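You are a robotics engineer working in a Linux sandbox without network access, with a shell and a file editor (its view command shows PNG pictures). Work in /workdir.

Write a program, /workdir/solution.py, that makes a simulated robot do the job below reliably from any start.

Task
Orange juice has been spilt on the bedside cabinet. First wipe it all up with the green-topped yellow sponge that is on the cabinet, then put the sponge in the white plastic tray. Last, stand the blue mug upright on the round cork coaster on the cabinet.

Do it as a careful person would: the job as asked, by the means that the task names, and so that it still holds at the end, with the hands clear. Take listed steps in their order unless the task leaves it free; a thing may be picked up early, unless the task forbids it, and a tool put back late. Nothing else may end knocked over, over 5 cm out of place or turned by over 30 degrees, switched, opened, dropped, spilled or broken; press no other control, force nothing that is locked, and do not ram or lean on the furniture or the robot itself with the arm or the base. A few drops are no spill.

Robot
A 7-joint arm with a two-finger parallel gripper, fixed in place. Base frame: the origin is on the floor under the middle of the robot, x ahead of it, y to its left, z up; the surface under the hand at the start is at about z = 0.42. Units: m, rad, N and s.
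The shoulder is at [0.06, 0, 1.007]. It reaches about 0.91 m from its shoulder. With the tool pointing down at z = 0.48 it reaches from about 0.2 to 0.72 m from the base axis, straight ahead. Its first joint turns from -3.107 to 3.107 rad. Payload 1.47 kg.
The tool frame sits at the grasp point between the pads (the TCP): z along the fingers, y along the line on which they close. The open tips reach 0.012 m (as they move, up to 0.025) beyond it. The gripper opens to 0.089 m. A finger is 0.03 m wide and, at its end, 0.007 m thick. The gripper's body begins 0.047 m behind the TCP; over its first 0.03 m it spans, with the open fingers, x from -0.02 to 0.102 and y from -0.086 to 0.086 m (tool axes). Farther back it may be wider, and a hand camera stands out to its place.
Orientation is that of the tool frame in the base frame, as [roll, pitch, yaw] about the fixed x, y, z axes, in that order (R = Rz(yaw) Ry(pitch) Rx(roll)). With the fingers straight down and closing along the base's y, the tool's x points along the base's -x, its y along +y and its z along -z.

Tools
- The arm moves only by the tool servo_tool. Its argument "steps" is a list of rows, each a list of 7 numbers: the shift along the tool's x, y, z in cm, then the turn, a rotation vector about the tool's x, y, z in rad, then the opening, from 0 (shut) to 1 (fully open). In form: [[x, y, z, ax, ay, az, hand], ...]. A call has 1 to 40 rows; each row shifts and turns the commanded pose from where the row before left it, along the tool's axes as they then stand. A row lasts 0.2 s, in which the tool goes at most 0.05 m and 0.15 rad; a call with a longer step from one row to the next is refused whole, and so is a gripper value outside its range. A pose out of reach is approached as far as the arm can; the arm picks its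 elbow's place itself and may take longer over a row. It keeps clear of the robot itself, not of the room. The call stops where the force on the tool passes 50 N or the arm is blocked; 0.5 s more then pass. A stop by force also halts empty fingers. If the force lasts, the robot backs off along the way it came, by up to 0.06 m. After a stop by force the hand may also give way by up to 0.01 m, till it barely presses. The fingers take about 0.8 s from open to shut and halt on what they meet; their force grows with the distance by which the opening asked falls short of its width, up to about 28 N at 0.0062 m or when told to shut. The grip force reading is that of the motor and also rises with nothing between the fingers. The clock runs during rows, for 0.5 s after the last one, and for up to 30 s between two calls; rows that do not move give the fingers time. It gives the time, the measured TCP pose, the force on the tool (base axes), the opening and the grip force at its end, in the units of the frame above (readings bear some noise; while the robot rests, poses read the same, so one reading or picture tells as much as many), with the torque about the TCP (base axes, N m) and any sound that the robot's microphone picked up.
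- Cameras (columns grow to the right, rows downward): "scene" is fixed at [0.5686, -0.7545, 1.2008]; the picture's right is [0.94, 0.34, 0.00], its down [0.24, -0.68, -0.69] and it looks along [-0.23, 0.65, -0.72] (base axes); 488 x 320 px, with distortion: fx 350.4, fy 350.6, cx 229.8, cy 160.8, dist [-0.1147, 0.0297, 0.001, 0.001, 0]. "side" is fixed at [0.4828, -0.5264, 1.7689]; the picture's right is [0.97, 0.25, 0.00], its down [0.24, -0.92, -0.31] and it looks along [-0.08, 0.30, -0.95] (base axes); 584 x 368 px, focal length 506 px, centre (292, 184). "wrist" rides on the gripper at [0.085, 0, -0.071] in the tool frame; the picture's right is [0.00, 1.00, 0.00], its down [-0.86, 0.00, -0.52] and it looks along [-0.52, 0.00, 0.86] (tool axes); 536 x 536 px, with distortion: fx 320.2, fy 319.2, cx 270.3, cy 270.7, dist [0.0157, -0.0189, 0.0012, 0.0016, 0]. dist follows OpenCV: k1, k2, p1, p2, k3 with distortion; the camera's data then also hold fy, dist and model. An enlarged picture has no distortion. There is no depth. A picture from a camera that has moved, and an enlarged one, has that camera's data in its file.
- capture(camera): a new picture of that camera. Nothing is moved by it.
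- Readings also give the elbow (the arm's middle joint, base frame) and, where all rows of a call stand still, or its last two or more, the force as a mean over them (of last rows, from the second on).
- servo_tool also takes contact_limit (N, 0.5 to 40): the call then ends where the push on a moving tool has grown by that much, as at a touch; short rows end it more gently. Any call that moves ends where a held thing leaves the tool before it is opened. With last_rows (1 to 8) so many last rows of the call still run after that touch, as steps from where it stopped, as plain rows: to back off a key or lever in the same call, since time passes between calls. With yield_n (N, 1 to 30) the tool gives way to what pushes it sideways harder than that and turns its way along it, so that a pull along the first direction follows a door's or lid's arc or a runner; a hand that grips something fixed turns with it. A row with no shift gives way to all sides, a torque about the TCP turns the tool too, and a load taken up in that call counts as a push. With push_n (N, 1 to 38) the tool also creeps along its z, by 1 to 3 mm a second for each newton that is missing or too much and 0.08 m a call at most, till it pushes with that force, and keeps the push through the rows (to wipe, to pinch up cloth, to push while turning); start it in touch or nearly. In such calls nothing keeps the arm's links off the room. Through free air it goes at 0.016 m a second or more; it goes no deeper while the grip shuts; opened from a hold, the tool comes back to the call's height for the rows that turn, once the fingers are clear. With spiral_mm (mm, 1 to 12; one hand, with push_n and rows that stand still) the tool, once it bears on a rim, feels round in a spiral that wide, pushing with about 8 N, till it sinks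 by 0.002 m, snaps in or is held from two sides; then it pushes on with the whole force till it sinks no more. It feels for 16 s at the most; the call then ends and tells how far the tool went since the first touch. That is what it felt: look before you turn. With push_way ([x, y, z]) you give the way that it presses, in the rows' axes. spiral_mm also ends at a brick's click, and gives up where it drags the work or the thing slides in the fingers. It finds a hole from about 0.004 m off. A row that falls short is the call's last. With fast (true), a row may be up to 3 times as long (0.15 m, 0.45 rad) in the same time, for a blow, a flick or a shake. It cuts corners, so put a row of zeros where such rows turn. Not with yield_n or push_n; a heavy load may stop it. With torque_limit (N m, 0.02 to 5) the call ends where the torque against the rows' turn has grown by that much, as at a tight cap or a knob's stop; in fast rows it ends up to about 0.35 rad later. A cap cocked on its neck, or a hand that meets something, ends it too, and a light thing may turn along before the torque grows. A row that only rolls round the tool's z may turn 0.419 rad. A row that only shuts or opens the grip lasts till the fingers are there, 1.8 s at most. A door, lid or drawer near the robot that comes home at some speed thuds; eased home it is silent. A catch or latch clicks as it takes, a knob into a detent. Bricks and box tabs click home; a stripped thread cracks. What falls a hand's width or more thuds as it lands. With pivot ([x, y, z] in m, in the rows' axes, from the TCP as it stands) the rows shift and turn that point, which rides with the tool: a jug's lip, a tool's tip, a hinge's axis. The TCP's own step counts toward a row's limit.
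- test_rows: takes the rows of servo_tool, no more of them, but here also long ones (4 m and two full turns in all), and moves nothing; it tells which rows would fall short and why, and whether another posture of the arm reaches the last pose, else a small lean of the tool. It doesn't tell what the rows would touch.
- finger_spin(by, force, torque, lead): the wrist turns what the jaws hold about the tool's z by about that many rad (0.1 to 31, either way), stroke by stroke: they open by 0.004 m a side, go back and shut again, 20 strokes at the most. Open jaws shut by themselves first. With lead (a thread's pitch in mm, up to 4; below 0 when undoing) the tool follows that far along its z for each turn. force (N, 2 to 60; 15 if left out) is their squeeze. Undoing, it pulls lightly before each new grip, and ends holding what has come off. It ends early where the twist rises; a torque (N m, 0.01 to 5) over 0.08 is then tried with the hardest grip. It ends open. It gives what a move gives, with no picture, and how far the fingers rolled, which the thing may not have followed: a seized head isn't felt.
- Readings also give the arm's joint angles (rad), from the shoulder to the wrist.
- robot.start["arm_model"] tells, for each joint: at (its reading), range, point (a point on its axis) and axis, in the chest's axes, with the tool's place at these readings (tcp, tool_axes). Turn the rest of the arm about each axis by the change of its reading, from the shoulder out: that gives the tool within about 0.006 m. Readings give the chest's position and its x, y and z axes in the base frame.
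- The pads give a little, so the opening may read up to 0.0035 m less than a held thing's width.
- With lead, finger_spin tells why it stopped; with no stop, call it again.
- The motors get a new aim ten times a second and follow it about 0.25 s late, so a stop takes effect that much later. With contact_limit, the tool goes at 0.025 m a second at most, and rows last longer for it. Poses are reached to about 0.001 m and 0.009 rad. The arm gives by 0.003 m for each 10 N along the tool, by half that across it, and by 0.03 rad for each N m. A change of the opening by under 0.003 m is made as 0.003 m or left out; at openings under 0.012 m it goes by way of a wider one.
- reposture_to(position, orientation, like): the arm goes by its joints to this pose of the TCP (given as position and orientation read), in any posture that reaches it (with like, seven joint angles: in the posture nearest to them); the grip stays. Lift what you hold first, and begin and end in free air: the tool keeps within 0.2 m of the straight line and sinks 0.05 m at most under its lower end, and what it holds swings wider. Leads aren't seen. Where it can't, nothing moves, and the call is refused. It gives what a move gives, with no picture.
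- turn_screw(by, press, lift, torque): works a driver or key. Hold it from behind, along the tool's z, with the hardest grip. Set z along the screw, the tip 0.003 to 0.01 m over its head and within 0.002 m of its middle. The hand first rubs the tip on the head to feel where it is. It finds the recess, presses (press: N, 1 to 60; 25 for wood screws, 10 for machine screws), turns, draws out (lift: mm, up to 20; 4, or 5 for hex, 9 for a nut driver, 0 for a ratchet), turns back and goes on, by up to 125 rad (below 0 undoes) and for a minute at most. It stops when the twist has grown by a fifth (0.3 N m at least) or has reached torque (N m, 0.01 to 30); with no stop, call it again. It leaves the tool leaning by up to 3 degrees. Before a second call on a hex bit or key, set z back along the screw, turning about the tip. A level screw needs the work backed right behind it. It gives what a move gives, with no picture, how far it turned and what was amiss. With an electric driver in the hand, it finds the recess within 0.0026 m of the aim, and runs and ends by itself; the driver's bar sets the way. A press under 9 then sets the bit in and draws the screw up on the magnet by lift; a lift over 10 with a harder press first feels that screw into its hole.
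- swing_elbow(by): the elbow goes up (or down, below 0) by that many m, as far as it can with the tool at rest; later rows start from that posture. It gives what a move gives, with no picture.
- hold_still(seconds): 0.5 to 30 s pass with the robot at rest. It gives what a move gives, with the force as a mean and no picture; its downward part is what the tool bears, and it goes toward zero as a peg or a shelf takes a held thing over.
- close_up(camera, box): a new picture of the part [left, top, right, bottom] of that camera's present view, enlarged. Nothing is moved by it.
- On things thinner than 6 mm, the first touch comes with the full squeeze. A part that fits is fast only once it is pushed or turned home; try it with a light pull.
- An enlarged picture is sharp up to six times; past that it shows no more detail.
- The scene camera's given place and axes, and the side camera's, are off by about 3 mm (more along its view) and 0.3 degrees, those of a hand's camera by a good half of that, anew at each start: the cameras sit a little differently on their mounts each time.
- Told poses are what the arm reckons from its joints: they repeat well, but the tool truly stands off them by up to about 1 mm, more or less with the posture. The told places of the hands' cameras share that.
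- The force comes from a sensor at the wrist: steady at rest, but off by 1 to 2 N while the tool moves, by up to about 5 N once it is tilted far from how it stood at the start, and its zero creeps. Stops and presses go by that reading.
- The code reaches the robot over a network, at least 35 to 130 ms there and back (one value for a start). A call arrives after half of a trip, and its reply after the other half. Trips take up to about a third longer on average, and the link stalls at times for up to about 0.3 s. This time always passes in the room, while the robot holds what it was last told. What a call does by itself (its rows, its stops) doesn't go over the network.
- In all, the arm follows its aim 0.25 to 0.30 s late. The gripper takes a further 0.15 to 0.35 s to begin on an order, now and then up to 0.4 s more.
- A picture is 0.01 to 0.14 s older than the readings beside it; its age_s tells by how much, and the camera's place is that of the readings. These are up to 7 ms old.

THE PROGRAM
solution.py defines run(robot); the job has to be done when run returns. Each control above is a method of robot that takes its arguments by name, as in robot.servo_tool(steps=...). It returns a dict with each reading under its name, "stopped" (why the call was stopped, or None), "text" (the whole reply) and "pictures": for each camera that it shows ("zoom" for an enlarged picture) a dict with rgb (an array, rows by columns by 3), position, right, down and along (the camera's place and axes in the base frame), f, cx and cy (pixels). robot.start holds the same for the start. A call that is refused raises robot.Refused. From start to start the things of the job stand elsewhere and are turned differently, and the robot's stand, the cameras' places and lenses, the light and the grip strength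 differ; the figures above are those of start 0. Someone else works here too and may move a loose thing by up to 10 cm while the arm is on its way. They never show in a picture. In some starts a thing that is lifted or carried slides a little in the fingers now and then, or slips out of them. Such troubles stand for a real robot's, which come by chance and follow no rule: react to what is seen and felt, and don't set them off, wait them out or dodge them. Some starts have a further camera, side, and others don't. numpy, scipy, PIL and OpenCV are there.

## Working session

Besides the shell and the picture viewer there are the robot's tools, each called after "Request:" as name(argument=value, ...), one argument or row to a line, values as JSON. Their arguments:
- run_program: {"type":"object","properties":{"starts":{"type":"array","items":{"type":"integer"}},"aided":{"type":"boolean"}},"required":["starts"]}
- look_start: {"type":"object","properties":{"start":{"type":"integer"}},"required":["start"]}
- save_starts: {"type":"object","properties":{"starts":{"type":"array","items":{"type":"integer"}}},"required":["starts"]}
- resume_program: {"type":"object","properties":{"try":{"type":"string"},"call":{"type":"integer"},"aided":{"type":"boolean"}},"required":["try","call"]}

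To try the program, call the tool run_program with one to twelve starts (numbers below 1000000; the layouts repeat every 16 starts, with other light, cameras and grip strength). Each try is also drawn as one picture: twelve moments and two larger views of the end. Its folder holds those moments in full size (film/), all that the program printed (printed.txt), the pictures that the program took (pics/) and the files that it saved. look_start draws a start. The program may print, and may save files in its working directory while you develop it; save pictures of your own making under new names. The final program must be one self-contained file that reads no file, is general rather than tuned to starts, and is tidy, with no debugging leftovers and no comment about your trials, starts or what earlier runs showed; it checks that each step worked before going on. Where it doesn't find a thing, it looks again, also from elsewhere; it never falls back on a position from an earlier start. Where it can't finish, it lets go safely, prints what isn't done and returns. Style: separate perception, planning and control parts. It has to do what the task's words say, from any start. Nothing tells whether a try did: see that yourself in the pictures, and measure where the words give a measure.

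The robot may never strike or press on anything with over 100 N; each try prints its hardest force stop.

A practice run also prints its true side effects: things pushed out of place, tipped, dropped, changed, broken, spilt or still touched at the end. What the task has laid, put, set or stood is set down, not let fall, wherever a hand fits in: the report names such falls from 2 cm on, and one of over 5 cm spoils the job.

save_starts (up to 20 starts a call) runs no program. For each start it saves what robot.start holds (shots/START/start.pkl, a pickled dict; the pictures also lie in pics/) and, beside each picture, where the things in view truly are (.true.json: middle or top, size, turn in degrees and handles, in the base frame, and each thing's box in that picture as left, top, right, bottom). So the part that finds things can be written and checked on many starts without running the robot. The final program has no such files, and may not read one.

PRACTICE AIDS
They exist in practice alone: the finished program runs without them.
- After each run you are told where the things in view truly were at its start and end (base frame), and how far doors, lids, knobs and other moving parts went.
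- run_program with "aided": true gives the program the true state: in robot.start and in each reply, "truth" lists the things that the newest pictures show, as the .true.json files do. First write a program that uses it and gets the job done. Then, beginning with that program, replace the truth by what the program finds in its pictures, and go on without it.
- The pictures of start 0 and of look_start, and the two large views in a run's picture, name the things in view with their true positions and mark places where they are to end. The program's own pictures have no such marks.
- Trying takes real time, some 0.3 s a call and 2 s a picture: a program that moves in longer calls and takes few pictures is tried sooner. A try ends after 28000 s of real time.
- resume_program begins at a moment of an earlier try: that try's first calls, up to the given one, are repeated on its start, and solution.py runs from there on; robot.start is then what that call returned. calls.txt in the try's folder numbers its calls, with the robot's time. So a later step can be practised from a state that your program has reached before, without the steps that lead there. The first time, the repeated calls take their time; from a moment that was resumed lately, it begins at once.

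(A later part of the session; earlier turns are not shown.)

Request:
run_program(
  starts=[0,1,2,3,4,5,6,7,8,9,10,11],
  aided=true,
)

```text
start 0: the program ran to its end; ended at 122 s after 64 calls; force stops 0; side effects: mug was dropped, not set down; sponge was laid on the spill, not wiped over it; mug was let fall 7 cm into its place; picture: runs/019_start0/film.png
truly, at the start (base frame, m): sponge middle [0.53, 0.1, 0.436]; white plastic tray middle [0.5, -0.09, 0.45], turned -90.0 degrees; mug middle [0.398, -0.405, 0.467], turned 13.0 degrees; coaster top [0.635, 0.146, 0.426], turned 97.0 degrees; room light switch middle [0.687, 0.0, 0.553], turned to 7.0 degrees (shut -7.0, open 7.0); sofa light switch middle [0.687, -0.025, 0.553], turned to 7.0 degrees (shut -7.0, open 7.0); bed light switch middle [0.687, -0.051, 0.553], turned to 7.0 degrees (shut -7.0, open 7.0); reading light switch middle [0.687, -0.076, 0.553], turned to -7.0 degrees (shut -7.0, open 7.0); coaster middle [0.635, 0.146, 0.423], turned 97.0 degrees; fan switch middle [0.687, -0.102, 0.553], turned to -7.0 degrees (shut -7.0, open 7.0); checked cloth middle [0.506, -0.096, 0.429], its own corners [[0.418, 0.008, 0.427], [0.409, -0.011, 0.429], [0.461, 0.008, 0.426], [0.453, 0.014, 0.432]], 26% lying open; telephone line plug middle [0.686, -0.134, 0.523], turned -90.0 degrees
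truly, at the end (base frame, m): sponge middle [0.465, -0.086, 0.461]; white plastic tray middle [0.495, -0.086, 0.45], turned -90.0 degrees; mug middle [0.414, -0.016, 0.474], turned 163.0 degrees; coaster top [0.635, 0.146, 0.426], turned 97.0 degrees; checked cloth middle [0.508, -0.095, 0.429], its own corners [[0.414, 0.008, 0.425], [0.408, -0.01, 0.425], [0.463, 0.01, 0.426], [0.457, 0.017, 0.428]], 26% lying open; room light switch middle [0.687, 0.0, 0.553], turned to 7.0 degrees (shut -7.0, open 7.0); sofa light switch middle [0.687, -0.025, 0.553], turned to 7.0 degrees (shut -7.0, open 7.0); bed light switch middle [0.687, -0.051, 0.553], turned to 7.0 degrees (shut -7.0, open 7.0); reading light switch middle [0.687, -0.076, 0.553], turned to -7.0 degrees (shut -7.0, open 7.0); fan switch middle [0.687, -0.102, 0.553], turned to -7.0 degrees (shut -7.0, open 7.0); telephone line plug middle [0.686, -0.134, 0.523], turned -90.0 degrees; coaster middle [0.635, 0.146, 0.423], turned 97.0 degrees; coiled handset cord middle [0.464, -0.297, 0.43]
truly, parts that move: room light switch turns from -7 (shut) to 7 (open) degrees: 7 at the start, 7 to 7 on the way, 7 at the end; sofa light switch turns from -7 (shut) to 7 (open) degrees: 7 at the start, 7 to 7 on the way, 7 at the end; bed light switch turns from -7 (shut) to 7 (open) degrees: 7 at the start, 7 to 7 on the way, 7 at the end; reading light switch turns from -7 (shut) to 7 (open) degrees: -7 at the start, -7 to -7 on the way, -7 at the end; fan switch turns from -7 (shut) to 7 (open) degrees: -7 at the start, -7 to -7 on the way, -7 at the end; star key slides from 0 (shut) to 2 (open) mm: -0 at the start, -0 to -0 on the way, -0 at the end; four key slides from 0 (shut) to 2 (open) mm: -0 at the start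, -0 to -0 on the way, -0 at the end; one key slides from 0 (shut) to 2 (open) mm: -0 at the start, -0 to -0 on the way, -0 at the end
DROPPED near [-0.04   0.065  0.59 ]
Setback: the arm let it fall
Done: the juice is wiped up, the sponge is in the tray and the mug stands on the coaster.

start 1: the program ran to its end; ended at 118 s after 62 calls; force stops 0; side effects: mug tipped; mug was dropped, not set down; sponge was laid on the spill, not wiped over it; mug was let fall 8 cm into its place; picture: runs/019_start1/film.png
truly, at the start (base frame, m): sponge middle [0.53, 0.1, 0.436]; white plastic tray middle [0.5, -0.09, 0.45], turned -90.0 degrees; mug middle [0.37, -0.398, 0.467], turned -90.0 degrees; coaster top [0.645, 0.239, 0.426], turned 8.0 degrees; checked cloth middle [0.506, -0.096, 0.429], its own corners [[0.418, 0.008, 0.427], [0.409, -0.011, 0.429], [0.461, 0.008, 0.426], [0.453, 0.014, 0.432]], 26% lying open; fan switch middle [0.687, -0.102, 0.553], turned to -7.0 degrees (shut -7.0, open 7.0); reading light switch middle [0.687, -0.077, 0.553], turned to -7.0 degrees (shut -7.0, open 7.0); bed light switch middle [0.687, -0.051, 0.553], turned to 7.0 degrees (shut -7.0, open 7.0); sofa light switch middle [0.687, -0.026, 0.553], turned to 7.0 degrees (shut -7.0, open 7.0); room light switch middle [0.687, 0.0, 0.553], turned to 7.0 degrees (shut -7.0, open 7.0); telephone line plug middle [0.686, -0.134, 0.523], turned -90.0 degrees; coiled handset cord middle [0.464, -0.297, 0.43]; telephone handset middle [0.588, -0.313, 0.466], turned -88.0 degrees; telephone line cord middle [0.655, -0.217, 0.435]; star key middle [0.523, -0.363, 0.45], slid to -0.0 (shut 0.0, open 0.002); seven key middle [0.539, -0.362, 0.451], slid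 to -0.0 (shut 0.0, open 0.002)
truly, at the end (base frame, m): sponge middle [0.498, -0.081, 0.444]; white plastic tray middle [0.5, -0.09, 0.45], turned -90.0 degrees; mug middle [0.463, -0.376, 0.468], turned -44.0 degrees; coaster top [0.645, 0.239, 0.426], turned 8.0 degrees; star key middle [0.523, -0.363, 0.45], slid to -0.0 (shut 0.0, open 0.002); zero key middle [0.524, -0.381, 0.45], slid to -0.0 (shut 0.0, open 0.002); seven key middle [0.539, -0.362, 0.451], slid to -0.0 (shut 0.0, open 0.002); eight key middle [0.539, -0.38, 0.451], slid to -0.0 (shut 0.0, open 0.002); hash key middle [0.524, -0.399, 0.45], slid to -0.0 (shut 0.0, open 0.002); four key middle [0.554, -0.362, 0.453], slid to -0.0 (shut 0.0, open 0.002); nine key middle [0.54, -0.398, 0.451], slid to -0.0 (shut 0.0, open 0.002); five key middle [0.555, -0.38, 0.453], slid to -0.0 (shut 0.0, open 0.002); telephone handset middle [0.588, -0.313, 0.466], turned -88.0 degrees; coiled handset cord middle [0.464, -0.297, 0.43]; redial key middle [0.528, -0.419, 0.45], slid to -0.0 (shut 0.0, open 0.002); one key middle [0.57, -0.361, 0.455], slid to -0.0 (shut 0.0, open 0.002)
truly, parts that move: fan switch turns from -7 (shut) to 7 (open) degrees: -7 at the start, -7 to -7 on the way, -7 at the end; reading light switch turns from -7 (shut) to 7 (open) degrees: -7 at the start, -7 to -7 on the way, -7 at the end; bed light switch turns from -7 (shut) to 7 (open) degrees: 7 at the start, 7 to 7 on the way, 7 at the end; sofa light switch turns from -7 (shut) to 7 (open) degrees: 7 at the start, 7 to 7 on the way, 7 at the end; room light switch turns from -7 (shut) to 7 (open) degrees: 7 at the start, 7 to 7 on the way, 7 at the end; star key slides from 0 (shut) to 2 (open) mm: -0 at the start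, -0 to -0 on the way, -0 at the end; seven key slides from 0 (shut) to 2 (open) mm: -0 at the start, -0 to -0 on the way, -0 at the end; upper bedside drawer slides from 0 (shut) to 260 (open) mm: 0 at the start, 0 to 0 on the way, 0 at the end
DROPPED near [-0.129 -0.294  0.595]
Setback: the arm let it fall
Done: the juice is wiped up, the sponge is in the tray and the mug stands on the coaster.

start 2: the program ran to its end; ended at 120 s after 64 calls; force stops 0; side effects: mug tipped; mug was dropped, not set down; sponge was laid on the spill, not wiped over it; mug was let fall 7 cm into its place; picture: runs/019_start2/film.png
truly, at the start (base frame, m): sponge middle [0.48, 0.1, 0.436]; white plastic tray middle [0.45, -0.09, 0.45], turned -90.0 degrees; mug middle [0.32, -0.398, 0.467], turned -90.0 degrees; coaster top [0.579, 0.163, 0.426], turned 94.0 degrees; room light switch middle [0.637, 0.0, 0.553], turned to 7.0 degrees (shut -7.0, open 7.0); sofa light switch middle [0.637, -0.026, 0.553], turned to 7.0 degrees (shut -7.0, open 7.0); bed light switch middle [0.637, -0.051, 0.553], turned to 7.0 degrees (shut -7.0, open 7.0); reading light switch middle [0.637, -0.077, 0.553], turned to -7.0 degrees (shut -7.0, open 7.0); fan switch middle [0.637, -0.102, 0.553], turned to -7.0 degrees (shut -7.0, open 7.0); checked cloth middle [0.456, -0.096, 0.429], its own corners [[0.368, 0.008, 0.427], [0.359, -0.011, 0.429], [0.411, 0.008, 0.426], [0.403, 0.014, 0.432]], 26% lying open; coaster middle [0.579, 0.163, 0.423], turned 94.0 degrees
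truly, at the end (base frame, m): sponge middle [0.454, -0.072, 0.444]; white plastic tray middle [0.45, -0.09, 0.45], turned -90.0 degrees; mug middle [0.341, -0.085, 0.475], turned 179.0 degrees; coaster top [0.579, 0.163, 0.426], turned 94.0 degrees; checked cloth middle [0.461, -0.089, 0.429], its own corners [[0.375, 0.014, 0.433], [0.368, 0.0, 0.429], [0.421, 0.013, 0.426], [0.415, 0.017, 0.448]], 26% lying open; bed light switch middle [0.637, -0.051, 0.553], turned to 7.0 degrees (shut -7.0, open 7.0); reading light switch middle [0.637, -0.077, 0.553], turned to -7.0 degrees (shut -7.0, open 7.0); sofa light switch middle [0.637, -0.026, 0.553], turned to 7.0 degrees (shut -7.0, open 7.0); fan switch middle [0.637, -0.102, 0.553], turned to -7.0 degrees (shut -7.0, open 7.0); room light switch middle [0.637, 0.0, 0.553], turned to 7.0 degrees (shut -7.0, open 7.0); coiled handset cord middle [0.414, -0.297, 0.43]; telephone handset middle [0.538, -0.313, 0.466], turned -88.0 degrees; telephone line cord middle [0.605, -0.217, 0.435]; star key middle [0.473, -0.363, 0.45], slid to -0.0 (shut 0.0, open 0.002); seven key middle [0.489, -0.362, 0.451], slid to -0.0 (shut 0.0, open 0.002); four key middle [0.504, -0.362, 0.453], slid to -0.0 (shut 0.0, open 0.002)
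truly, parts that move: room light switch turns from -7 (shut) to 7 (open) degrees: 7 at the start, 7 to 7 on the way, 7 at the end; sofa light switch turns from -7 (shut) to 7 (open) degrees: 7 at the start, 7 to 7 on the way, 7 at the end; bed light switch turns from -7 (shut) to 7 (open) degrees: 7 at the start, 7 to 7 on the way, 7 at the end; reading light switch turns from -7 (shut) to 7 (open) degrees: -7 at the start, -7 to -7 on the way, -7 at the end; fan switch turns from -7 (shut) to 7 (open) degrees: -7 at the start, -7 to -7 on the way, -7 at the end; upper bedside drawer slides from 0 (shut) to 260 (open) mm: 0 at the start, 0 to 0 on the way, 0 at the end; redial key slides from 0 (shut) to 2 (open) mm: -0 at the start, -0 to -0 on the way, -0 at the end; eight key slides from 0 (shut) to 2 (open) mm: -0 at the start, -0 to -0 on the way, -0 at the end
DROPPED near [-0.051 -0.126  0.59 ]
Setback: the arm let it fall
Done: the juice is wiped up, the sponge is in the tray and the mug stands on the coaster.

start 3: the program ran to its end; ended at 124 s after 64 calls; force stops 0; side effects: mug was dropped, not set down; sponge was laid on the spill, not wiped over it; mug was let fall 10 cm into its place; picture: runs/019_start3/film.png
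truly, at the start (base frame, m): sponge middle [0.41, 0.552, 0.436]; white plastic tray middle [0.523, 0.396, 0.45], turned -45.0 degrees; mug middle [0.674, 0.097, 0.467], turned -55.0 degrees; coaster top [0.34, 0.674, 0.426], turned 102.0 degrees
truly, at the end (base frame, m): sponge middle [0.497, 0.464, 0.47]; white plastic tray middle [0.526, 0.39, 0.45], turned -44.0 degrees; mug middle [0.525, 0.31, 0.475], turned -53.0 degrees; coaster top [0.34, 0.674, 0.426], turned 102.0 degrees; checked cloth middle [0.531, 0.41, 0.429], its own corners [[0.396, 0.406, 0.437], [0.4, 0.396, 0.428], [0.43, 0.439, 0.428], [0.426, 0.441, 0.453]], 26% lying open; fan switch middle [0.664, 0.52, 0.553], turned to -7.0 degrees (shut -7.0, open 7.0); reading light switch middle [0.646, 0.538, 0.553], turned to -7.0 degrees (shut -7.0, open 7.0); bed light switch middle [0.628, 0.556, 0.553], turned to 7.0 degrees (shut -7.0, open 7.0); coiled handset cord middle [0.644, 0.224, 0.43]; telephone line plug middle [0.686, 0.497, 0.523], turned -45.0 degrees; sofa light switch middle [0.61, 0.574, 0.553], turned to 7.0 degrees (shut -7.0, open 7.0); telephone handset middle [0.743, 0.301, 0.466], turned -43.0 degrees; room light switch middle [0.592, 0.592, 0.553], turned to 7.0 degrees (shut -7.0, open 7.0); star key middle [0.732, 0.22, 0.45], slid to -0.0 (shut 0.0, open 0.002); seven key middle [0.743, 0.231, 0.451], slid to -0.0 (shut 0.0, open 0.002); four key middle [0.754, 0.243, 0.453], slid to -0.0 (shut 0.0, open 0.002)
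truly, parts that move: room light switch turns from -7 (shut) to 7 (open) degrees: 7 at the start, 7 to 7 on the way, 7 at the end; sofa light switch turns from -7 (shut) to 7 (open) degrees: 7 at the start, 7 to 7 on the way, 7 at the end; bed light switch turns from -7 (shut) to 7 (open) degrees: 7 at the start, 7 to 7 on the way, 7 at the end; reading light switch turns from -7 (shut) to 7 (open) degrees: -7 at the start, -7 to -7 on the way, -7 at the end; fan switch turns from -7 (shut) to 7 (open) degrees: -7 at the start, -7 to -7 on the way, -7 at the end; lower bedside drawer slides from 0 (shut) to 260 (open) mm: 0 at the start, 0 to 0 on the way, 0 at the end; four key slides from 0 (shut) to 2 (open) mm: -0 at the start, -0 to -0 on the way, -0 at the end; one key slides from 0 (shut) to 2 (open) mm: -0 at the start, -0 to -0 on the way, -0 at the end
DROPPED near [-0.04  -0.089  0.597]
Setback: the arm let it fall
Done: the juice is wiped up, the sponge is in the tray and the mug stands on the coaster.

start 4: the program ran to its end; ended at 122 s after 65 calls; force stops 0; side effects: mug tipped; mug was dropped, not set down; sponge was laid on the spill, not wiped over it; mug was let fall 9 cm into its place; picture: runs/019_start4/film.png
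truly, at the start (base frame, m): sponge middle [0.398, 0.1, 0.436]; white plastic tray middle [0.4, -0.09, 0.45], turned -90.0 degrees; mug middle [0.27, -0.398, 0.467], turned -90.0 degrees; coaster top [0.545, 0.232, 0.426], turned 129.0 degrees; fan switch middle [0.587, -0.102, 0.553], turned to -7.0 degrees (shut -7.0, open 7.0); telephone line plug middle [0.586, -0.134, 0.523], turned -90.0 degrees; reading light switch middle [0.587, -0.077, 0.553], turned to -7.0 degrees (shut -7.0, open 7.0); bed light switch middle [0.587, -0.051, 0.553], turned to 7.0 degrees (shut -7.0, open 7.0); telephone handset middle [0.488, -0.313, 0.466], turned -88.0 degrees; sofa light switch middle [0.587, -0.026, 0.553], turned to 7.0 degrees (shut -7.0, open 7.0); one key middle [0.47, -0.361, 0.455], slid to -0.0 (shut 0.0, open 0.002); room light switch middle [0.587, 0.0, 0.553], turned to 7.0 degrees (shut -7.0, open 7.0); four key middle [0.454, -0.362, 0.453], slid to -0.0 (shut 0.0, open 0.002); telephone line cord middle [0.555, -0.217, 0.435]; seven key middle [0.439, -0.362, 0.451], slid to -0.0 (shut 0.0, open 0.002); star key middle [0.423, -0.363, 0.45], slid to -0.0 (shut 0.0, open 0.002)
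truly, at the end (base frame, m): sponge middle [0.395, -0.078, 0.444]; white plastic tray middle [0.4, -0.085, 0.45], turned -92.0 degrees; mug middle [0.247, -0.233, 0.471], turned 89.0 degrees; coaster top [0.545, 0.232, 0.426], turned 129.0 degrees; coiled handset cord middle [0.364, -0.297, 0.43]; star key middle [0.423, -0.363, 0.45], slid to -0.0 (shut 0.0, open 0.002); seven key middle [0.439, -0.362, 0.451], slid to -0.0 (shut 0.0, open 0.002); telephone handset middle [0.488, -0.313, 0.466], turned -88.0 degrees; checked cloth middle [0.406, -0.091, 0.429], its own corners [[0.32, 0.016, 0.427], [0.311, -0.003, 0.428], [0.364, 0.014, 0.426], [0.356, 0.02, 0.431]], 26% lying open; zero key middle [0.424, -0.381, 0.45], slid to -0.0 (shut 0.0, open 0.002); four key middle [0.454, -0.362, 0.453], slid to -0.0 (shut 0.0, open 0.002); eight key middle [0.439, -0.38, 0.451], slid to -0.0 (shut 0.0, open 0.002); hash key middle [0.424, -0.399, 0.45], slid to -0.0 (shut 0.0, open 0.002); one key middle [0.47, -0.361, 0.455], slid to -0.0 (shut 0.0, open 0.002); five key middle [0.455, -0.38, 0.453], slid to -0.0 (shut 0.0, open 0.002); nine key middle [0.44, -0.398, 0.451], slid to -0.0 (shut 0.0, open 0.002)
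truly, parts that move: fan switch turns from -7 (shut) to 7 (open) degrees: -7 at the start, -7 to -7 on the way, -7 at the end; reading light switch turns from -7 (shut) to 7 (open) degrees: -7 at the start, -7 to -7 on the way, -7 at the end; bed light switch turns from -7 (shut) to 7 (open) degrees: 7 at the start, 7 to 7 on the way, 7 at the end; sofa light switch turns from -7 (shut) to 7 (open) degrees: 7 at the start, 7 to 7 on the way, 7 at the end; one key slides from 0 (shut) to 2 (open) mm: -0 at the start, -0 to -0 on the way, -0 at the end; room light switch turns from -7 (shut) to 7 (open) degrees: 7 at the start, 7 to 7 on the way, 7 at the end; four key slides from 0 (shut) to 2 (open) mm: -0 at the start, -0 to -0 on the way, -0 at the end; seven key slides from 0 (shut) to 2 (open) mm: -0 at the start, -0 to -0 on the way, -0 at the end
DROPPED near [-0.021 -0.216  0.596]
Setback: the arm let it fall
Done: the juice is wiped up, the sponge is in the tray and the mug stands on the coaster.

start 5: the program ran to its end; ended at 121 s after 66 calls; force stops 0; side effects: mug tipped; mug was dropped, not set down; sponge was laid on the spill, not wiped over it; mug was let fall 10 cm into its place; picture: runs/019_start5/film.png
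truly, at the start (base frame, m): sponge middle [0.43, 0.1, 0.436]; white plastic tray middle [0.4, -0.09, 0.45], turned -90.0 degrees; mug middle [0.277, -0.383, 0.467], turned -9.0 degrees; coaster top [0.437, 0.221, 0.426], turned -86.0 degrees; room light switch middle [0.587, 0.0, 0.553], turned to 7.0 degrees (shut -7.0, open 7.0); sofa light switch middle [0.587, -0.026, 0.553], turned to 7.0 degrees (shut -7.0, open 7.0); bed light switch middle [0.587, -0.051, 0.553], turned to 7.0 degrees (shut -7.0, open 7.0); reading light switch middle [0.587, -0.077, 0.553], turned to -7.0 degrees (shut -7.0, open 7.0); fan switch middle [0.587, -0.102, 0.553], turned to -7.0 degrees (shut -7.0, open 7.0); coaster middle [0.437, 0.221, 0.423], turned -86.0 degrees; telephone line plug middle [0.586, -0.134, 0.523], turned -90.0 degrees; checked cloth middle [0.406, -0.096, 0.429], its own corners [[0.318, 0.008, 0.427], [0.309, -0.011, 0.429], [0.361, 0.008, 0.426], [0.353, 0.014, 0.432]], 26% lying open; telephone line cord middle [0.555, -0.217, 0.435]
truly, at the end (base frame, m): sponge middle [0.397, -0.07, 0.444]; white plastic tray middle [0.4, -0.079, 0.45], turned -94.0 degrees; mug middle [0.253, -0.23, 0.476], turned 81.0 degrees; coaster top [0.437, 0.221, 0.426], turned -86.0 degrees; coiled handset cord middle [0.364, -0.297, 0.43]; star key middle [0.423, -0.363, 0.45], slid to -0.0 (shut 0.0, open 0.002); checked cloth middle [0.406, -0.085, 0.429], its own corners [[0.324, 0.025, 0.427], [0.313, 0.006, 0.428], [0.367, 0.021, 0.426], [0.358, 0.028, 0.43]], 26% lying open; telephone handset middle [0.488, -0.313, 0.466], turned -88.0 degrees; seven key middle [0.439, -0.362, 0.451], slid to -0.0 (shut 0.0, open 0.002); zero key middle [0.424, -0.381,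 0.45], slid to -0.0 (shut 0.0, open 0.002); four key middle [0.454, -0.362, 0.453], slid to -0.0 (shut 0.0, open 0.002); eight key middle [0.439, -0.38, 0.451], slid to -0.0 (shut 0.0, open 0.002); hash key middle [0.424, -0.399, 0.45], slid to -0.0 (shut 0.0, open 0.002); one key middle [0.47, -0.361, 0.455], slid to -0.0 (shut 0.0, open 0.002); five key middle [0.455, -0.38, 0.453], slid to -0.0 (shut 0.0, open 0.002); nine key middle [0.44, -0.398, 0.451], slid to -0.0 (shut 0.0, open 0.002)
truly, parts that move: room light switch turns from -7 (shut) to 7 (open) degrees: 7 at the start, 7 to 7 on the way, 7 at the end; sofa light switch turns from -7 (shut) to 7 (open) degrees: 7 at the start, 7 to 7 on the way, 7 at the end; bed light switch turns from -7 (shut) to 7 (open) degrees: 7 at the start, 7 to 7 on the way, 7 at the end; reading light switch turns from -7 (shut) to 7 (open) degrees: -7 at the start, -7 to -7 on the way, -7 at the end; fan switch turns from -7 (shut) to 7 (open) degrees: -7 at the start, -7 to -7 on the way, -7 at the end; lower bedside drawer slides from 0 (shut) to 260 (open) mm: 0 at the start, 0 to 0 on the way, 0 at the end; eight key slides from 0 (shut) to 2 (open) mm: -0 at the start, -0 to -0 on the way, -0 at the end; zero key slides from 0 (shut) to 2 (open) mm: -0 at the start, -0 to -0 on the way, -0 at the end
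DROPPED near [-0.077 -0.176  0.59 ]
Setback: the arm let it fall
Done: the juice is wiped up, the sponge is in the tray and the mug stands on the coaster.

start 6: the program ran to its end; ended at 124 s after 65 calls; force stops 0; side effects: mug tipped; mug was dropped, not set down; sponge was laid on the spill, not wiped over it; mug was let fall 10 cm into its place; picture: runs/019_start6/film.png
truly, at the start (base frame, m): sponge middle [0.493, 0.102, 0.436]; white plastic tray middle [0.45, -0.09, 0.45], turned -90.0 degrees; mug middle [0.32, -0.398, 0.467], turned -90.0 degrees; coaster top [0.538, 0.242, 0.426], turned 160.0 degrees; fan switch middle [0.637, -0.102, 0.553], turned to -7.0 degrees (shut -7.0, open 7.0); reading light switch middle [0.637, -0.077, 0.553], turned to -7.0 degrees (shut -7.0, open 7.0); bed light switch middle [0.637, -0.051, 0.553], turned to 7.0 degrees (shut -7.0, open 7.0); telephone line plug middle [0.636, -0.134, 0.523], turned -90.0 degrees; sofa light switch middle [0.637, -0.026, 0.553], turned to 7.0 degrees (shut -7.0, open 7.0); checked cloth middle [0.456, -0.096, 0.429], its own corners [[0.368, 0.008, 0.427], [0.359, -0.011, 0.429], [0.411, 0.008, 0.426], [0.403, 0.014, 0.432]], 26% lying open; room light switch middle [0.637, 0.0, 0.553], turned to 7.0 degrees (shut -7.0, open 7.0); telephone handset middle [0.538, -0.313, 0.466], turned -88.0 degrees; coiled handset cord middle [0.414, -0.297, 0.43]; star key middle [0.473, -0.363, 0.45], slid to -0.0 (shut 0.0, open 0.002); seven key middle [0.489, -0.362, 0.451], slid to -0.0 (shut 0.0, open 0.002); four key middle [0.504, -0.362, 0.453], slid to -0.0 (shut 0.0, open 0.002)
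truly, at the end (base frame, m): sponge middle [0.449, -0.05, 0.444]; white plastic tray middle [0.45, -0.047, 0.45], turned -103.0 degrees; mug middle [0.266, -0.232, 0.46], turned -146.0 degrees; coaster top [0.538, 0.242, 0.426], turned 160.0 degrees; coiled handset cord middle [0.415, -0.299, 0.431]; checked cloth middle [0.453, -0.059, 0.429], its own corners [[0.385, 0.061, 0.427], [0.373, 0.043, 0.428], [0.428, 0.051, 0.426], [0.421, 0.059, 0.43]], 26% lying open; star key middle [0.473, -0.363, 0.45], slid to -0.0 (shut 0.0, open 0.002); telephone handset middle [0.538, -0.313, 0.466], turned -88.0 degrees; seven key middle [0.489, -0.362, 0.451], slid to -0.0 (shut 0.0, open 0.002); zero key middle [0.474, -0.381, 0.45], slid to -0.0 (shut 0.0, open 0.002); four key middle [0.504, -0.362, 0.453], slid to -0.0 (shut 0.0, open 0.002); eight key middle [0.489, -0.38, 0.451], slid to -0.0 (shut 0.0, open 0.002); hash key middle [0.474, -0.399, 0.45], slid to -0.0 (shut 0.0, open 0.002); one key middle [0.52, -0.361, 0.455], slid to -0.0 (shut 0.0, open 0.002); five key middle [0.505, -0.38, 0.453], slid to -0.0 (shut 0.0, open 0.002); nine key middle [0.49, -0.398, 0.451], slid to -0.0 (shut 0.0, open 0.002)
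truly, parts that move: fan switch turns from -7 (shut) to 7 (open) degrees: -7 at the start, -7 to -7 on the way, -7 at the end; reading light switch turns from -7 (shut) to 7 (open) degrees: -7 at the start, -7 to -7 on the way, -7 at the end; bed light switch turns from -7 (shut) to 7 (open) degrees: 7 at the start, 7 to 7 on the way, 7 at the end; sofa light switch turns from -7 (shut) to 7 (open) degrees: 7 at the start, 7 to 7 on the way, 7 at the end; room light switch turns from -7 (shut) to 7 (open) degrees: 7 at the start, 7 to 7 on the way, 7 at the end; star key slides from 0 (shut) to 2 (open) mm: -0 at the start, -0 to -0 on the way, -0 at the end; seven key slides from 0 (shut) to 2 (open) mm: -0 at the start, -0 to -0 on the way, -0 at the end; four key slides from 0 (shut) to 2 (open) mm: -0 at the start, -0 to -0 on the way, -0 at the end
DROPPED near [-0.085 -0.199  0.592]
Setback: the arm let it fall
Done: the juice is wiped up, the sponge is in the tray and the mug stands on the coaster.

start 7: the program ran to its end; ended at 113 s after 62 calls; force stops 0; side effects: mug tipped; mug was dropped, not set down; sponge was laid on the spill, not wiped over it; mug was let fall 10 cm into its place; picture: runs/019_start7/film.png
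truly, at the start (base frame, m): sponge middle [0.53, 0.1, 0.436]; white plastic tray middle [0.5, -0.09, 0.45], turned -90.0 degrees; mug middle [0.362, -0.408, 0.467], turned -164.0 degrees; coaster top [0.541, 0.218, 0.426], turned 86.0 degrees; room light switch middle [0.687, 0.0, 0.553], turned to 7.0 degrees (shut -7.0, open 7.0); sofa light switch middle [0.687, -0.026, 0.553], turned to 7.0 degrees (shut -7.0, open 7.0); bed light switch middle [0.687, -0.051, 0.553], turned to 7.0 degrees (shut -7.0, open 7.0); reading light switch middle [0.687, -0.077, 0.553], turned to -7.0 degrees (shut -7.0, open 7.0); fan switch middle [0.687, -0.102, 0.553], turned to -7.0 degrees (shut -7.0, open 7.0); telephone line plug middle [0.686, -0.134, 0.523], turned -90.0 degrees; checked cloth middle [0.506, -0.096, 0.429], its own corners [[0.418, 0.008, 0.427], [0.409, -0.011, 0.429], [0.461, 0.008, 0.426], [0.453, 0.014, 0.432]], 26% lying open; coaster middle [0.541, 0.218, 0.423], turned 86.0 degrees
truly, at the end (base frame, m): sponge middle [0.499, -0.081, 0.444]; white plastic tray middle [0.5, -0.09, 0.45], turned -90.0 degrees; mug middle [0.349, -0.377, 0.451], turned -115.0 degrees; coaster top [0.541, 0.218, 0.426], turned 86.0 degrees; coiled handset cord middle [0.464, -0.296, 0.43]; star key middle [0.523, -0.363, 0.45], slid to -0.0 (shut 0.0, open 0.002); zero key middle [0.524, -0.381, 0.45], slid to -0.0 (shut 0.0, open 0.002); hash key middle [0.524, -0.399, 0.45], slid to -0.0 (shut 0.0, open 0.002); seven key middle [0.539, -0.362, 0.451], slid to -0.0 (shut 0.0, open 0.002); eight key middle [0.539, -0.38, 0.451], slid to -0.0 (shut 0.0, open 0.002); redial key middle [0.528, -0.419, 0.45], slid to -0.0 (shut 0.0, open 0.002); nine key middle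 [0.54, -0.398, 0.451], slid to -0.0 (shut 0.0, open 0.002); four key middle [0.554, -0.362, 0.453], slid to -0.0 (shut 0.0, open 0.002); five key middle [0.555, -0.38, 0.453], slid to -0.0 (shut 0.0, open 0.002); six key middle [0.556, -0.397, 0.453], slid to -0.0 (shut 0.0, open 0.002); mute key middle [0.548, -0.418, 0.452], slid to -0.0 (shut 0.0, open 0.002)
truly, parts that move: room light switch turns from -7 (shut) to 7 (open) degrees: 7 at the start, 7 to 7 on the way, 7 at the end; sofa light switch turns from -7 (shut) to 7 (open) degrees: 7 at the start, 7 to 7 on the way, 7 at the end; bed light switch turns from -7 (shut) to 7 (open) degrees: 7 at the start, 7 to 7 on the way, 7 at the end; reading light switch turns from -7 (shut) to 7 (open) degrees: -7 at the start, -7 to -7 on the way, -7 at the end; fan switch turns from -7 (shut) to 7 (open) degrees: -7 at the start, -7 to -7 on the way, -7 at the end; upper bedside drawer slides from 0 (shut) to 260 (open) mm: 0 at the start, 0 to 0 on the way, 0 at the end; lower bedside drawer slides from 0 (shut) to 260 (open) mm: 0 at the start, 0 to 0 on the way, 0 at the end; star key slides from 0 (shut) to 2 (open) mm: -0 at the start, -0 to -0 on the way, -0 at the end
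DROPPED near [-0.12  -0.339  0.588]
Setback: the arm let it fall
Done: the juice is wiped up, the sponge is in the tray and the mug stands on the coaster.

start 8: the program ran to its end; ended at 119 s after 64 calls; force stops 0; side effects: mug tipped; mug was dropped, not set down; sponge was laid on the spill, not wiped over it; mug was let fall 10 cm into its place; picture: runs/019_start8/film.png
truly, at the start (base frame, m): sponge middle [0.581, 0.119, 0.436]; white plastic tray middle [0.5, -0.09, 0.45], turned -90.0 degrees; mug middle [0.396, -0.408, 0.467], turned 167.0 degrees; coaster top [0.562, 0.236, 0.426], turned -89.0 degrees; coaster middle [0.562, 0.236, 0.423], turned -89.0 degrees; room light switch middle [0.687, 0.0, 0.553], turned to 7.0 degrees (shut -7.0, open 7.0); sofa light switch middle [0.687, -0.026, 0.553], turned to 7.0 degrees (shut -7.0, open 7.0); bed light switch middle [0.687, -0.051, 0.553], turned to 7.0 degrees (shut -7.0, open 7.0); reading light switch middle [0.687, -0.077, 0.553], turned to -7.0 degrees (shut -7.0, open 7.0); fan switch middle [0.687, -0.102, 0.553], turned to -7.0 degrees (shut -7.0, open 7.0); checked cloth middle [0.506, -0.096, 0.429], its own corners [[0.418, 0.008, 0.427], [0.409, -0.011, 0.429], [0.461, 0.008, 0.426], [0.453, 0.014, 0.432]], 26% lying open
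truly, at the end (base frame, m): sponge middle [0.505, -0.079, 0.444]; white plastic tray middle [0.5, -0.085, 0.45], turned -92.0 degrees; mug middle [0.374, -0.268, 0.453], turned -95.0 degrees; coaster top [0.562, 0.236, 0.426], turned -89.0 degrees; coiled handset cord middle [0.464, -0.298, 0.43]; star key middle [0.523, -0.363, 0.45], slid to -0.0 (shut 0.0, open 0.002); seven key middle [0.539, -0.362, 0.451], slid to -0.0 (shut 0.0, open 0.002); telephone handset middle [0.588, -0.313, 0.466], turned -88.0 degrees; zero key middle [0.524, -0.381, 0.45], slid to -0.0 (shut 0.0, open 0.002); checked cloth middle [0.507, -0.091, 0.429], its own corners [[0.421, 0.016, 0.427], [0.412, -0.002, 0.428], [0.465, 0.014, 0.425], [0.457, 0.021, 0.43]], 26% lying open; four key middle [0.554, -0.362, 0.453], slid to -0.0 (shut 0.0, open 0.002); eight key middle [0.539, -0.38, 0.451], slid to -0.0 (shut 0.0, open 0.002); hash key middle [0.524, -0.399, 0.45], slid to -0.0 (shut 0.0, open 0.002); one key middle [0.57, -0.361, 0.455], slid to -0.0 (shut 0.0, open 0.002); five key middle [0.555, -0.38, 0.453], slid to -0.0 (shut 0.0, open 0.002); nine key middle [0.54, -0.398, 0.451], slid to -0.0 (shut 0.0, open 0.002)
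truly, parts that move: room light switch turns from -7 (shut) to 7 (open) degrees: 7 at the start, 7 to 7 on the way, 7 at the end; sofa light switch turns from -7 (shut) to 7 (open) degrees: 7 at the start, 7 to 7 on the way, 7 at the end; bed light switch turns from -7 (shut) to 7 (open) degrees: 7 at the start, 7 to 7 on the way, 7 at the end; reading light switch turns from -7 (shut) to 7 (open) degrees: -7 at the start, -7 to -7 on the way, -7 at the end; fan switch turns from -7 (shut) to 7 (open) degrees: -7 at the start, -7 to -7 on the way, -7 at the end; one key slides from 0 (shut) to 2 (open) mm: -0 at the start, -0 to -0 on the way, -0 at the end; four key slides from 0 (shut) to 2 (open) mm: -0 at the start, -0 to -0 on the way, -0 at the end; seven key slides from 0 (shut) to 2 (open) mm: -0 at the start, -0 to -0 on the way, -0 at the end
DROPPED near [-0.071 -0.245  0.584]
Setback: the arm let it fall
Done: the juice is wiped up, the sponge is in the tray and the mug stands on the coaster.

start 9: the program ran to its end; ended at 114 s after 62 calls; force stops 0; side effects: mug was dropped, not set down; sponge was laid on the spill, not wiped over it; mug was let fall 9 cm into its place; picture: runs/019_start9/film.png
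truly, at the start (base frame, m): sponge middle [0.43, 0.1, 0.436]; white plastic tray middle [0.4, -0.09, 0.45], turned -90.0 degrees; mug middle [0.27, -0.398, 0.467], turned -90.0 degrees; coaster top [0.545, 0.11, 0.426], turned -1.0 degrees; coaster middle [0.545, 0.11, 0.423], turned -1.0 degrees; room light switch middle [0.587, 0.0, 0.553], turned to 7.0 degrees (shut -7.0, open 7.0); sofa light switch middle [0.587, -0.026, 0.553], turned to 7.0 degrees (shut -7.0, open 7.0); bed light switch middle [0.587, -0.051, 0.553], turned to 7.0 degrees (shut -7.0, open 7.0)
truly, at the end (base frame, m): sponge middle [0.398, -0.062, 0.444]; white plastic tray middle [0.401, -0.062, 0.45], turned -95.0 degrees; mug middle [0.349, -0.277, 0.467], turned -87.0 degrees; coaster top [0.545, 0.11, 0.426], turned -1.0 degrees; coiled handset cord middle [0.365, -0.302, 0.43]; telephone handset middle [0.488, -0.313, 0.466], turned -88.0 degrees; star key middle [0.423, -0.363, 0.45], slid to -0.0 (shut 0.0, open 0.002); seven key middle [0.439, -0.362, 0.451], slid to -0.0 (shut 0.0, open 0.002); four key middle [0.454, -0.362, 0.453], slid to -0.0 (shut 0.0, open 0.002); zero key middle [0.424, -0.381, 0.45], slid to -0.0 (shut 0.0, open 0.002); eight key middle [0.439, -0.38, 0.451], slid to -0.0 (shut 0.0, open 0.002); one key middle [0.47, -0.361, 0.455], slid to -0.0 (shut 0.0, open 0.002); five key middle [0.455, -0.38, 0.453], slid to -0.0 (shut 0.0, open 0.002); hash key middle [0.424, -0.399, 0.45], slid to -0.0 (shut 0.0, open 0.002); nine key middle [0.44, -0.398, 0.451], slid to -0.0 (shut 0.0, open 0.002); two key middle [0.471, -0.379, 0.455], slid to -0.0 (shut 0.0, open 0.002)
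truly, parts that move: room light switch turns from -7 (shut) to 7 (open) degrees: 7 at the start, 7 to 7 on the way, 7 at the end; sofa light switch turns from -7 (shut) to 7 (open) degrees: 7 at the start, 7 to 7 on the way, 7 at the end; bed light switch turns from -7 (shut) to 7 (open) degrees: 7 at the start, 7 to 7 on the way, 7 at the end; reading light switch turns from -7 (shut) to 7 (open) degrees: -7 at the start, -7 to -7 on the way, -7 at the end; fan switch turns from -7 (shut) to 7 (open) degrees: -7 at the start, -7 to -7 on the way, -7 at the end; lower bedside drawer slides from 0 (shut) to 260 (open) mm: 0 at the start, 0 to 0 on the way, 0 at the end; redial key slides from 0 (shut) to 2 (open) mm: -0 at the start, -0 to -0 on the way, -0 at the end; mute key slides from 0 (shut) to 2 (open) mm: -0 at the start, -0 to -0 on the way, -0 at the end
DROPPED near [-0.05  -0.173  0.595]
Setback: the arm let it fall
Done: the juice is wiped up, the sponge is in the tray and the mug stands on the coaster.

start 10: the program ran to its end; ended at 122 s after 63 calls; force stops 0; side effects: mug tipped; mug was dropped, not set down; sponge was laid on the spill, not wiped over it; mug was let fall 10 cm into its place; picture: runs/019_start10/film.png
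truly, at the start (base frame, m): sponge middle [0.528, 0.099, 0.436]; white plastic tray middle [0.45, -0.09, 0.45], turned -90.0 degrees; mug middle [0.309, -0.424, 0.467], turned -1.0 degrees; coaster top [0.509, 0.209, 0.426], turned 0.0 degrees; coaster middle [0.509, 0.209, 0.423], turned 0.0 degrees
truly, at the end (base frame, m): sponge middle [0.452, -0.082, 0.444]; white plastic tray middle [0.45, -0.09, 0.45], turned -90.0 degrees; mug middle [0.387, -0.391, 0.451], turned -74.0 degrees; coaster top [0.509, 0.209, 0.426], turned 0.0 degrees; star key middle [0.473, -0.363, 0.45], slid to -0.0 (shut 0.0, open 0.002); zero key middle [0.474, -0.381, 0.45], slid to -0.0 (shut 0.0, open 0.002); hash key middle [0.474, -0.399, 0.45], slid to -0.0 (shut 0.0, open 0.002); seven key middle [0.489, -0.362, 0.451], slid to -0.0 (shut 0.0, open 0.002); eight key middle [0.489, -0.38, 0.451], slid to -0.0 (shut 0.0, open 0.002); nine key middle [0.49, -0.398, 0.451], slid to -0.0 (shut 0.0, open 0.002); four key middle [0.504, -0.362, 0.453], slid to -0.0 (shut 0.0, open 0.002); redial key middle [0.478, -0.419, 0.45], slid to -0.0 (shut 0.0, open 0.002); coiled handset cord middle [0.414, -0.297, 0.43]; five key middle [0.505, -0.38, 0.453], slid to -0.0 (shut 0.0, open 0.002); six key middle [0.506, -0.397, 0.453], slid to -0.0 (shut 0.0, open 0.002); mute key middle [0.498, -0.418, 0.452], slid to -0.0 (shut 0.0, open 0.002)
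truly, parts that move: room light switch turns from -7 (shut) to 7 (open) degrees: 7 at the start, 7 to 7 on the way, 7 at the end; sofa light switch turns from -7 (shut) to 7 (open) degrees: 7 at the start, 7 to 7 on the way, 7 at the end; bed light switch turns from -7 (shut) to 7 (open) degrees: 7 at the start, 7 to 7 on the way, 7 at the end; reading light switch turns from -7 (shut) to 7 (open) degrees: -7 at the start, -7 to -7 on the way, -7 at the end; fan switch turns from -7 (shut) to 7 (open) degrees: -7 at the start, -7 to -7 on the way, -7 at the end; star key slides from 0 (shut) to 2 (open) mm: -0 at the start, -0 to -0 on the way, -0 at the end; seven key slides from 0 (shut) to 2 (open) mm: -0 at the start, -0 to -0 on the way, -0 at the end; four key slides from 0 (shut) to 2 (open) mm: -0 at the start, -0 to -0 on the way, -0 at the end
DROPPED near [-0.032 -0.149  0.595]
Setback: the arm let it fall
Done: the juice is wiped up, the sponge is in the tray and the mug stands on the coaster.

start 11: the program ran to its end; ended at 129 s after 64 calls; force stops 0; side effects: mug tipped; mug was dropped, not set down; sponge was laid on the spill, not wiped over it; mug was let fall 6 cm into its place; picture: runs/019_start11/film.png
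truly, at the start (base frame, m): sponge middle [0.48, 0.1, 0.436]; white plastic tray middle [0.45, -0.09, 0.45], turned -90.0 degrees; mug middle [0.385, -0.4, 0.467], turned -85.0 degrees; coaster top [0.593, 0.194, 0.426], turned 11.0 degrees; fan switch middle [0.637, -0.102, 0.553], turned to -7.0 degrees (shut -7.0, open 7.0); reading light switch middle [0.637, -0.077, 0.553], turned to -7.0 degrees (shut -7.0, open 7.0); bed light switch middle [0.637, -0.051, 0.553], turned to 7.0 degrees (shut -7.0, open 7.0); telephone line plug middle [0.636, -0.134, 0.523], turned -90.0 degrees; sofa light switch middle [0.637, -0.026, 0.553], turned to 7.0 degrees (shut -7.0, open 7.0); room light switch middle [0.637, 0.0, 0.553], turned to 7.0 degrees (shut -7.0, open 7.0); checked cloth middle [0.456, -0.096, 0.429], its own corners [[0.368, 0.008, 0.427], [0.359, -0.011, 0.429], [0.411, 0.008, 0.426], [0.403, 0.014, 0.432]], 26% lying open; telephone handset middle [0.538, -0.313, 0.466], turned -88.0 degrees; telephone line cord middle [0.605, -0.217, 0.435]; coiled handset cord middle [0.414, -0.297, 0.43]; one key middle [0.52, -0.361, 0.455], slid to -0.0 (shut 0.0, open 0.002); four key middle [0.504, -0.362, 0.453], slid to -0.0 (shut 0.0, open 0.002)
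truly, at the end (base frame, m): sponge middle [0.455, -0.08, 0.444]; white plastic tray middle [0.441, -0.089, 0.45], turned -90.0 degrees; mug middle [0.387, -0.029, 0.481], turned 27.0 degrees; coaster top [0.593, 0.194, 0.426], turned 11.0 degrees; checked cloth middle [0.456, -0.094, 0.428], its own corners [[0.364, 0.011, 0.427], [0.357, -0.008, 0.428], [0.411, 0.011, 0.425], [0.402, 0.016, 0.435]], 27% lying open; room light switch middle [0.637, 0.0, 0.553], turned to 7.0 degrees (shut -7.0, open 7.0); sofa light switch middle [0.637, -0.026, 0.553], turned to 7.0 degrees (shut -7.0, open 7.0); bed light switch middle [0.637, -0.051, 0.553], turned to 7.0 degrees (shut -7.0, open 7.0); reading light switch middle [0.637, -0.077, 0.553], turned to -7.0 degrees (shut -7.0, open 7.0); fan switch middle [0.637, -0.102, 0.553], turned to -7.0 degrees (shut -7.0, open 7.0); telephone line plug middle [0.636, -0.134, 0.523], turned -90.0 degrees; coiled handset cord middle [0.414, -0.297, 0.43]; coaster middle [0.593, 0.194, 0.423], turned 11.0 degrees; telephone line cord middle [0.605, -0.217, 0.435]; upper bedside drawer middle [0.416, 0.015, 0.285], slid to 0.0 (shut 0.0, open 0.26); telephone handset middle [0.538, -0.313, 0.466], turned -88.0 degrees
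truly, parts that move: fan switch turns from -7 (shut) to 7 (open) degrees: -7 at the start, -7 to -7 on the way, -7 at the end; reading light switch turns from -7 (shut) to 7 (open) degrees: -7 at the start, -7 to -7 on the way, -7 at the end; bed light switch turns from -7 (shut) to 7 (open) degrees: 7 at the start, 7 to 7 on the way, 7 at the end; sofa light switch turns from -7 (shut) to 7 (open) degrees: 7 at the start, 7 to 7 on the way, 7 at the end; room light switch turns from -7 (shut) to 7 (open) degrees: 7 at the start, 7 to 7 on the way, 7 at the end; one key slides from 0 (shut) to 2 (open) mm: -0 at the start, -0 to -0 on the way, -0 at the end; four key slides from 0 (shut) to 2 (open) mm: -0 at the start, -0 to -0 on the way, -0 at the end; upper bedside drawer slides from 0 (shut) to 260 (open) mm: 0 at the start, 0 to 0 on the way, 0 at the end
DROPPED near [-0.04  -0.014  0.59 ]
Setback: the arm let it fall
Done: the juice is wiped up, the sponge is in the tray and the mug stands on the coaster.
```

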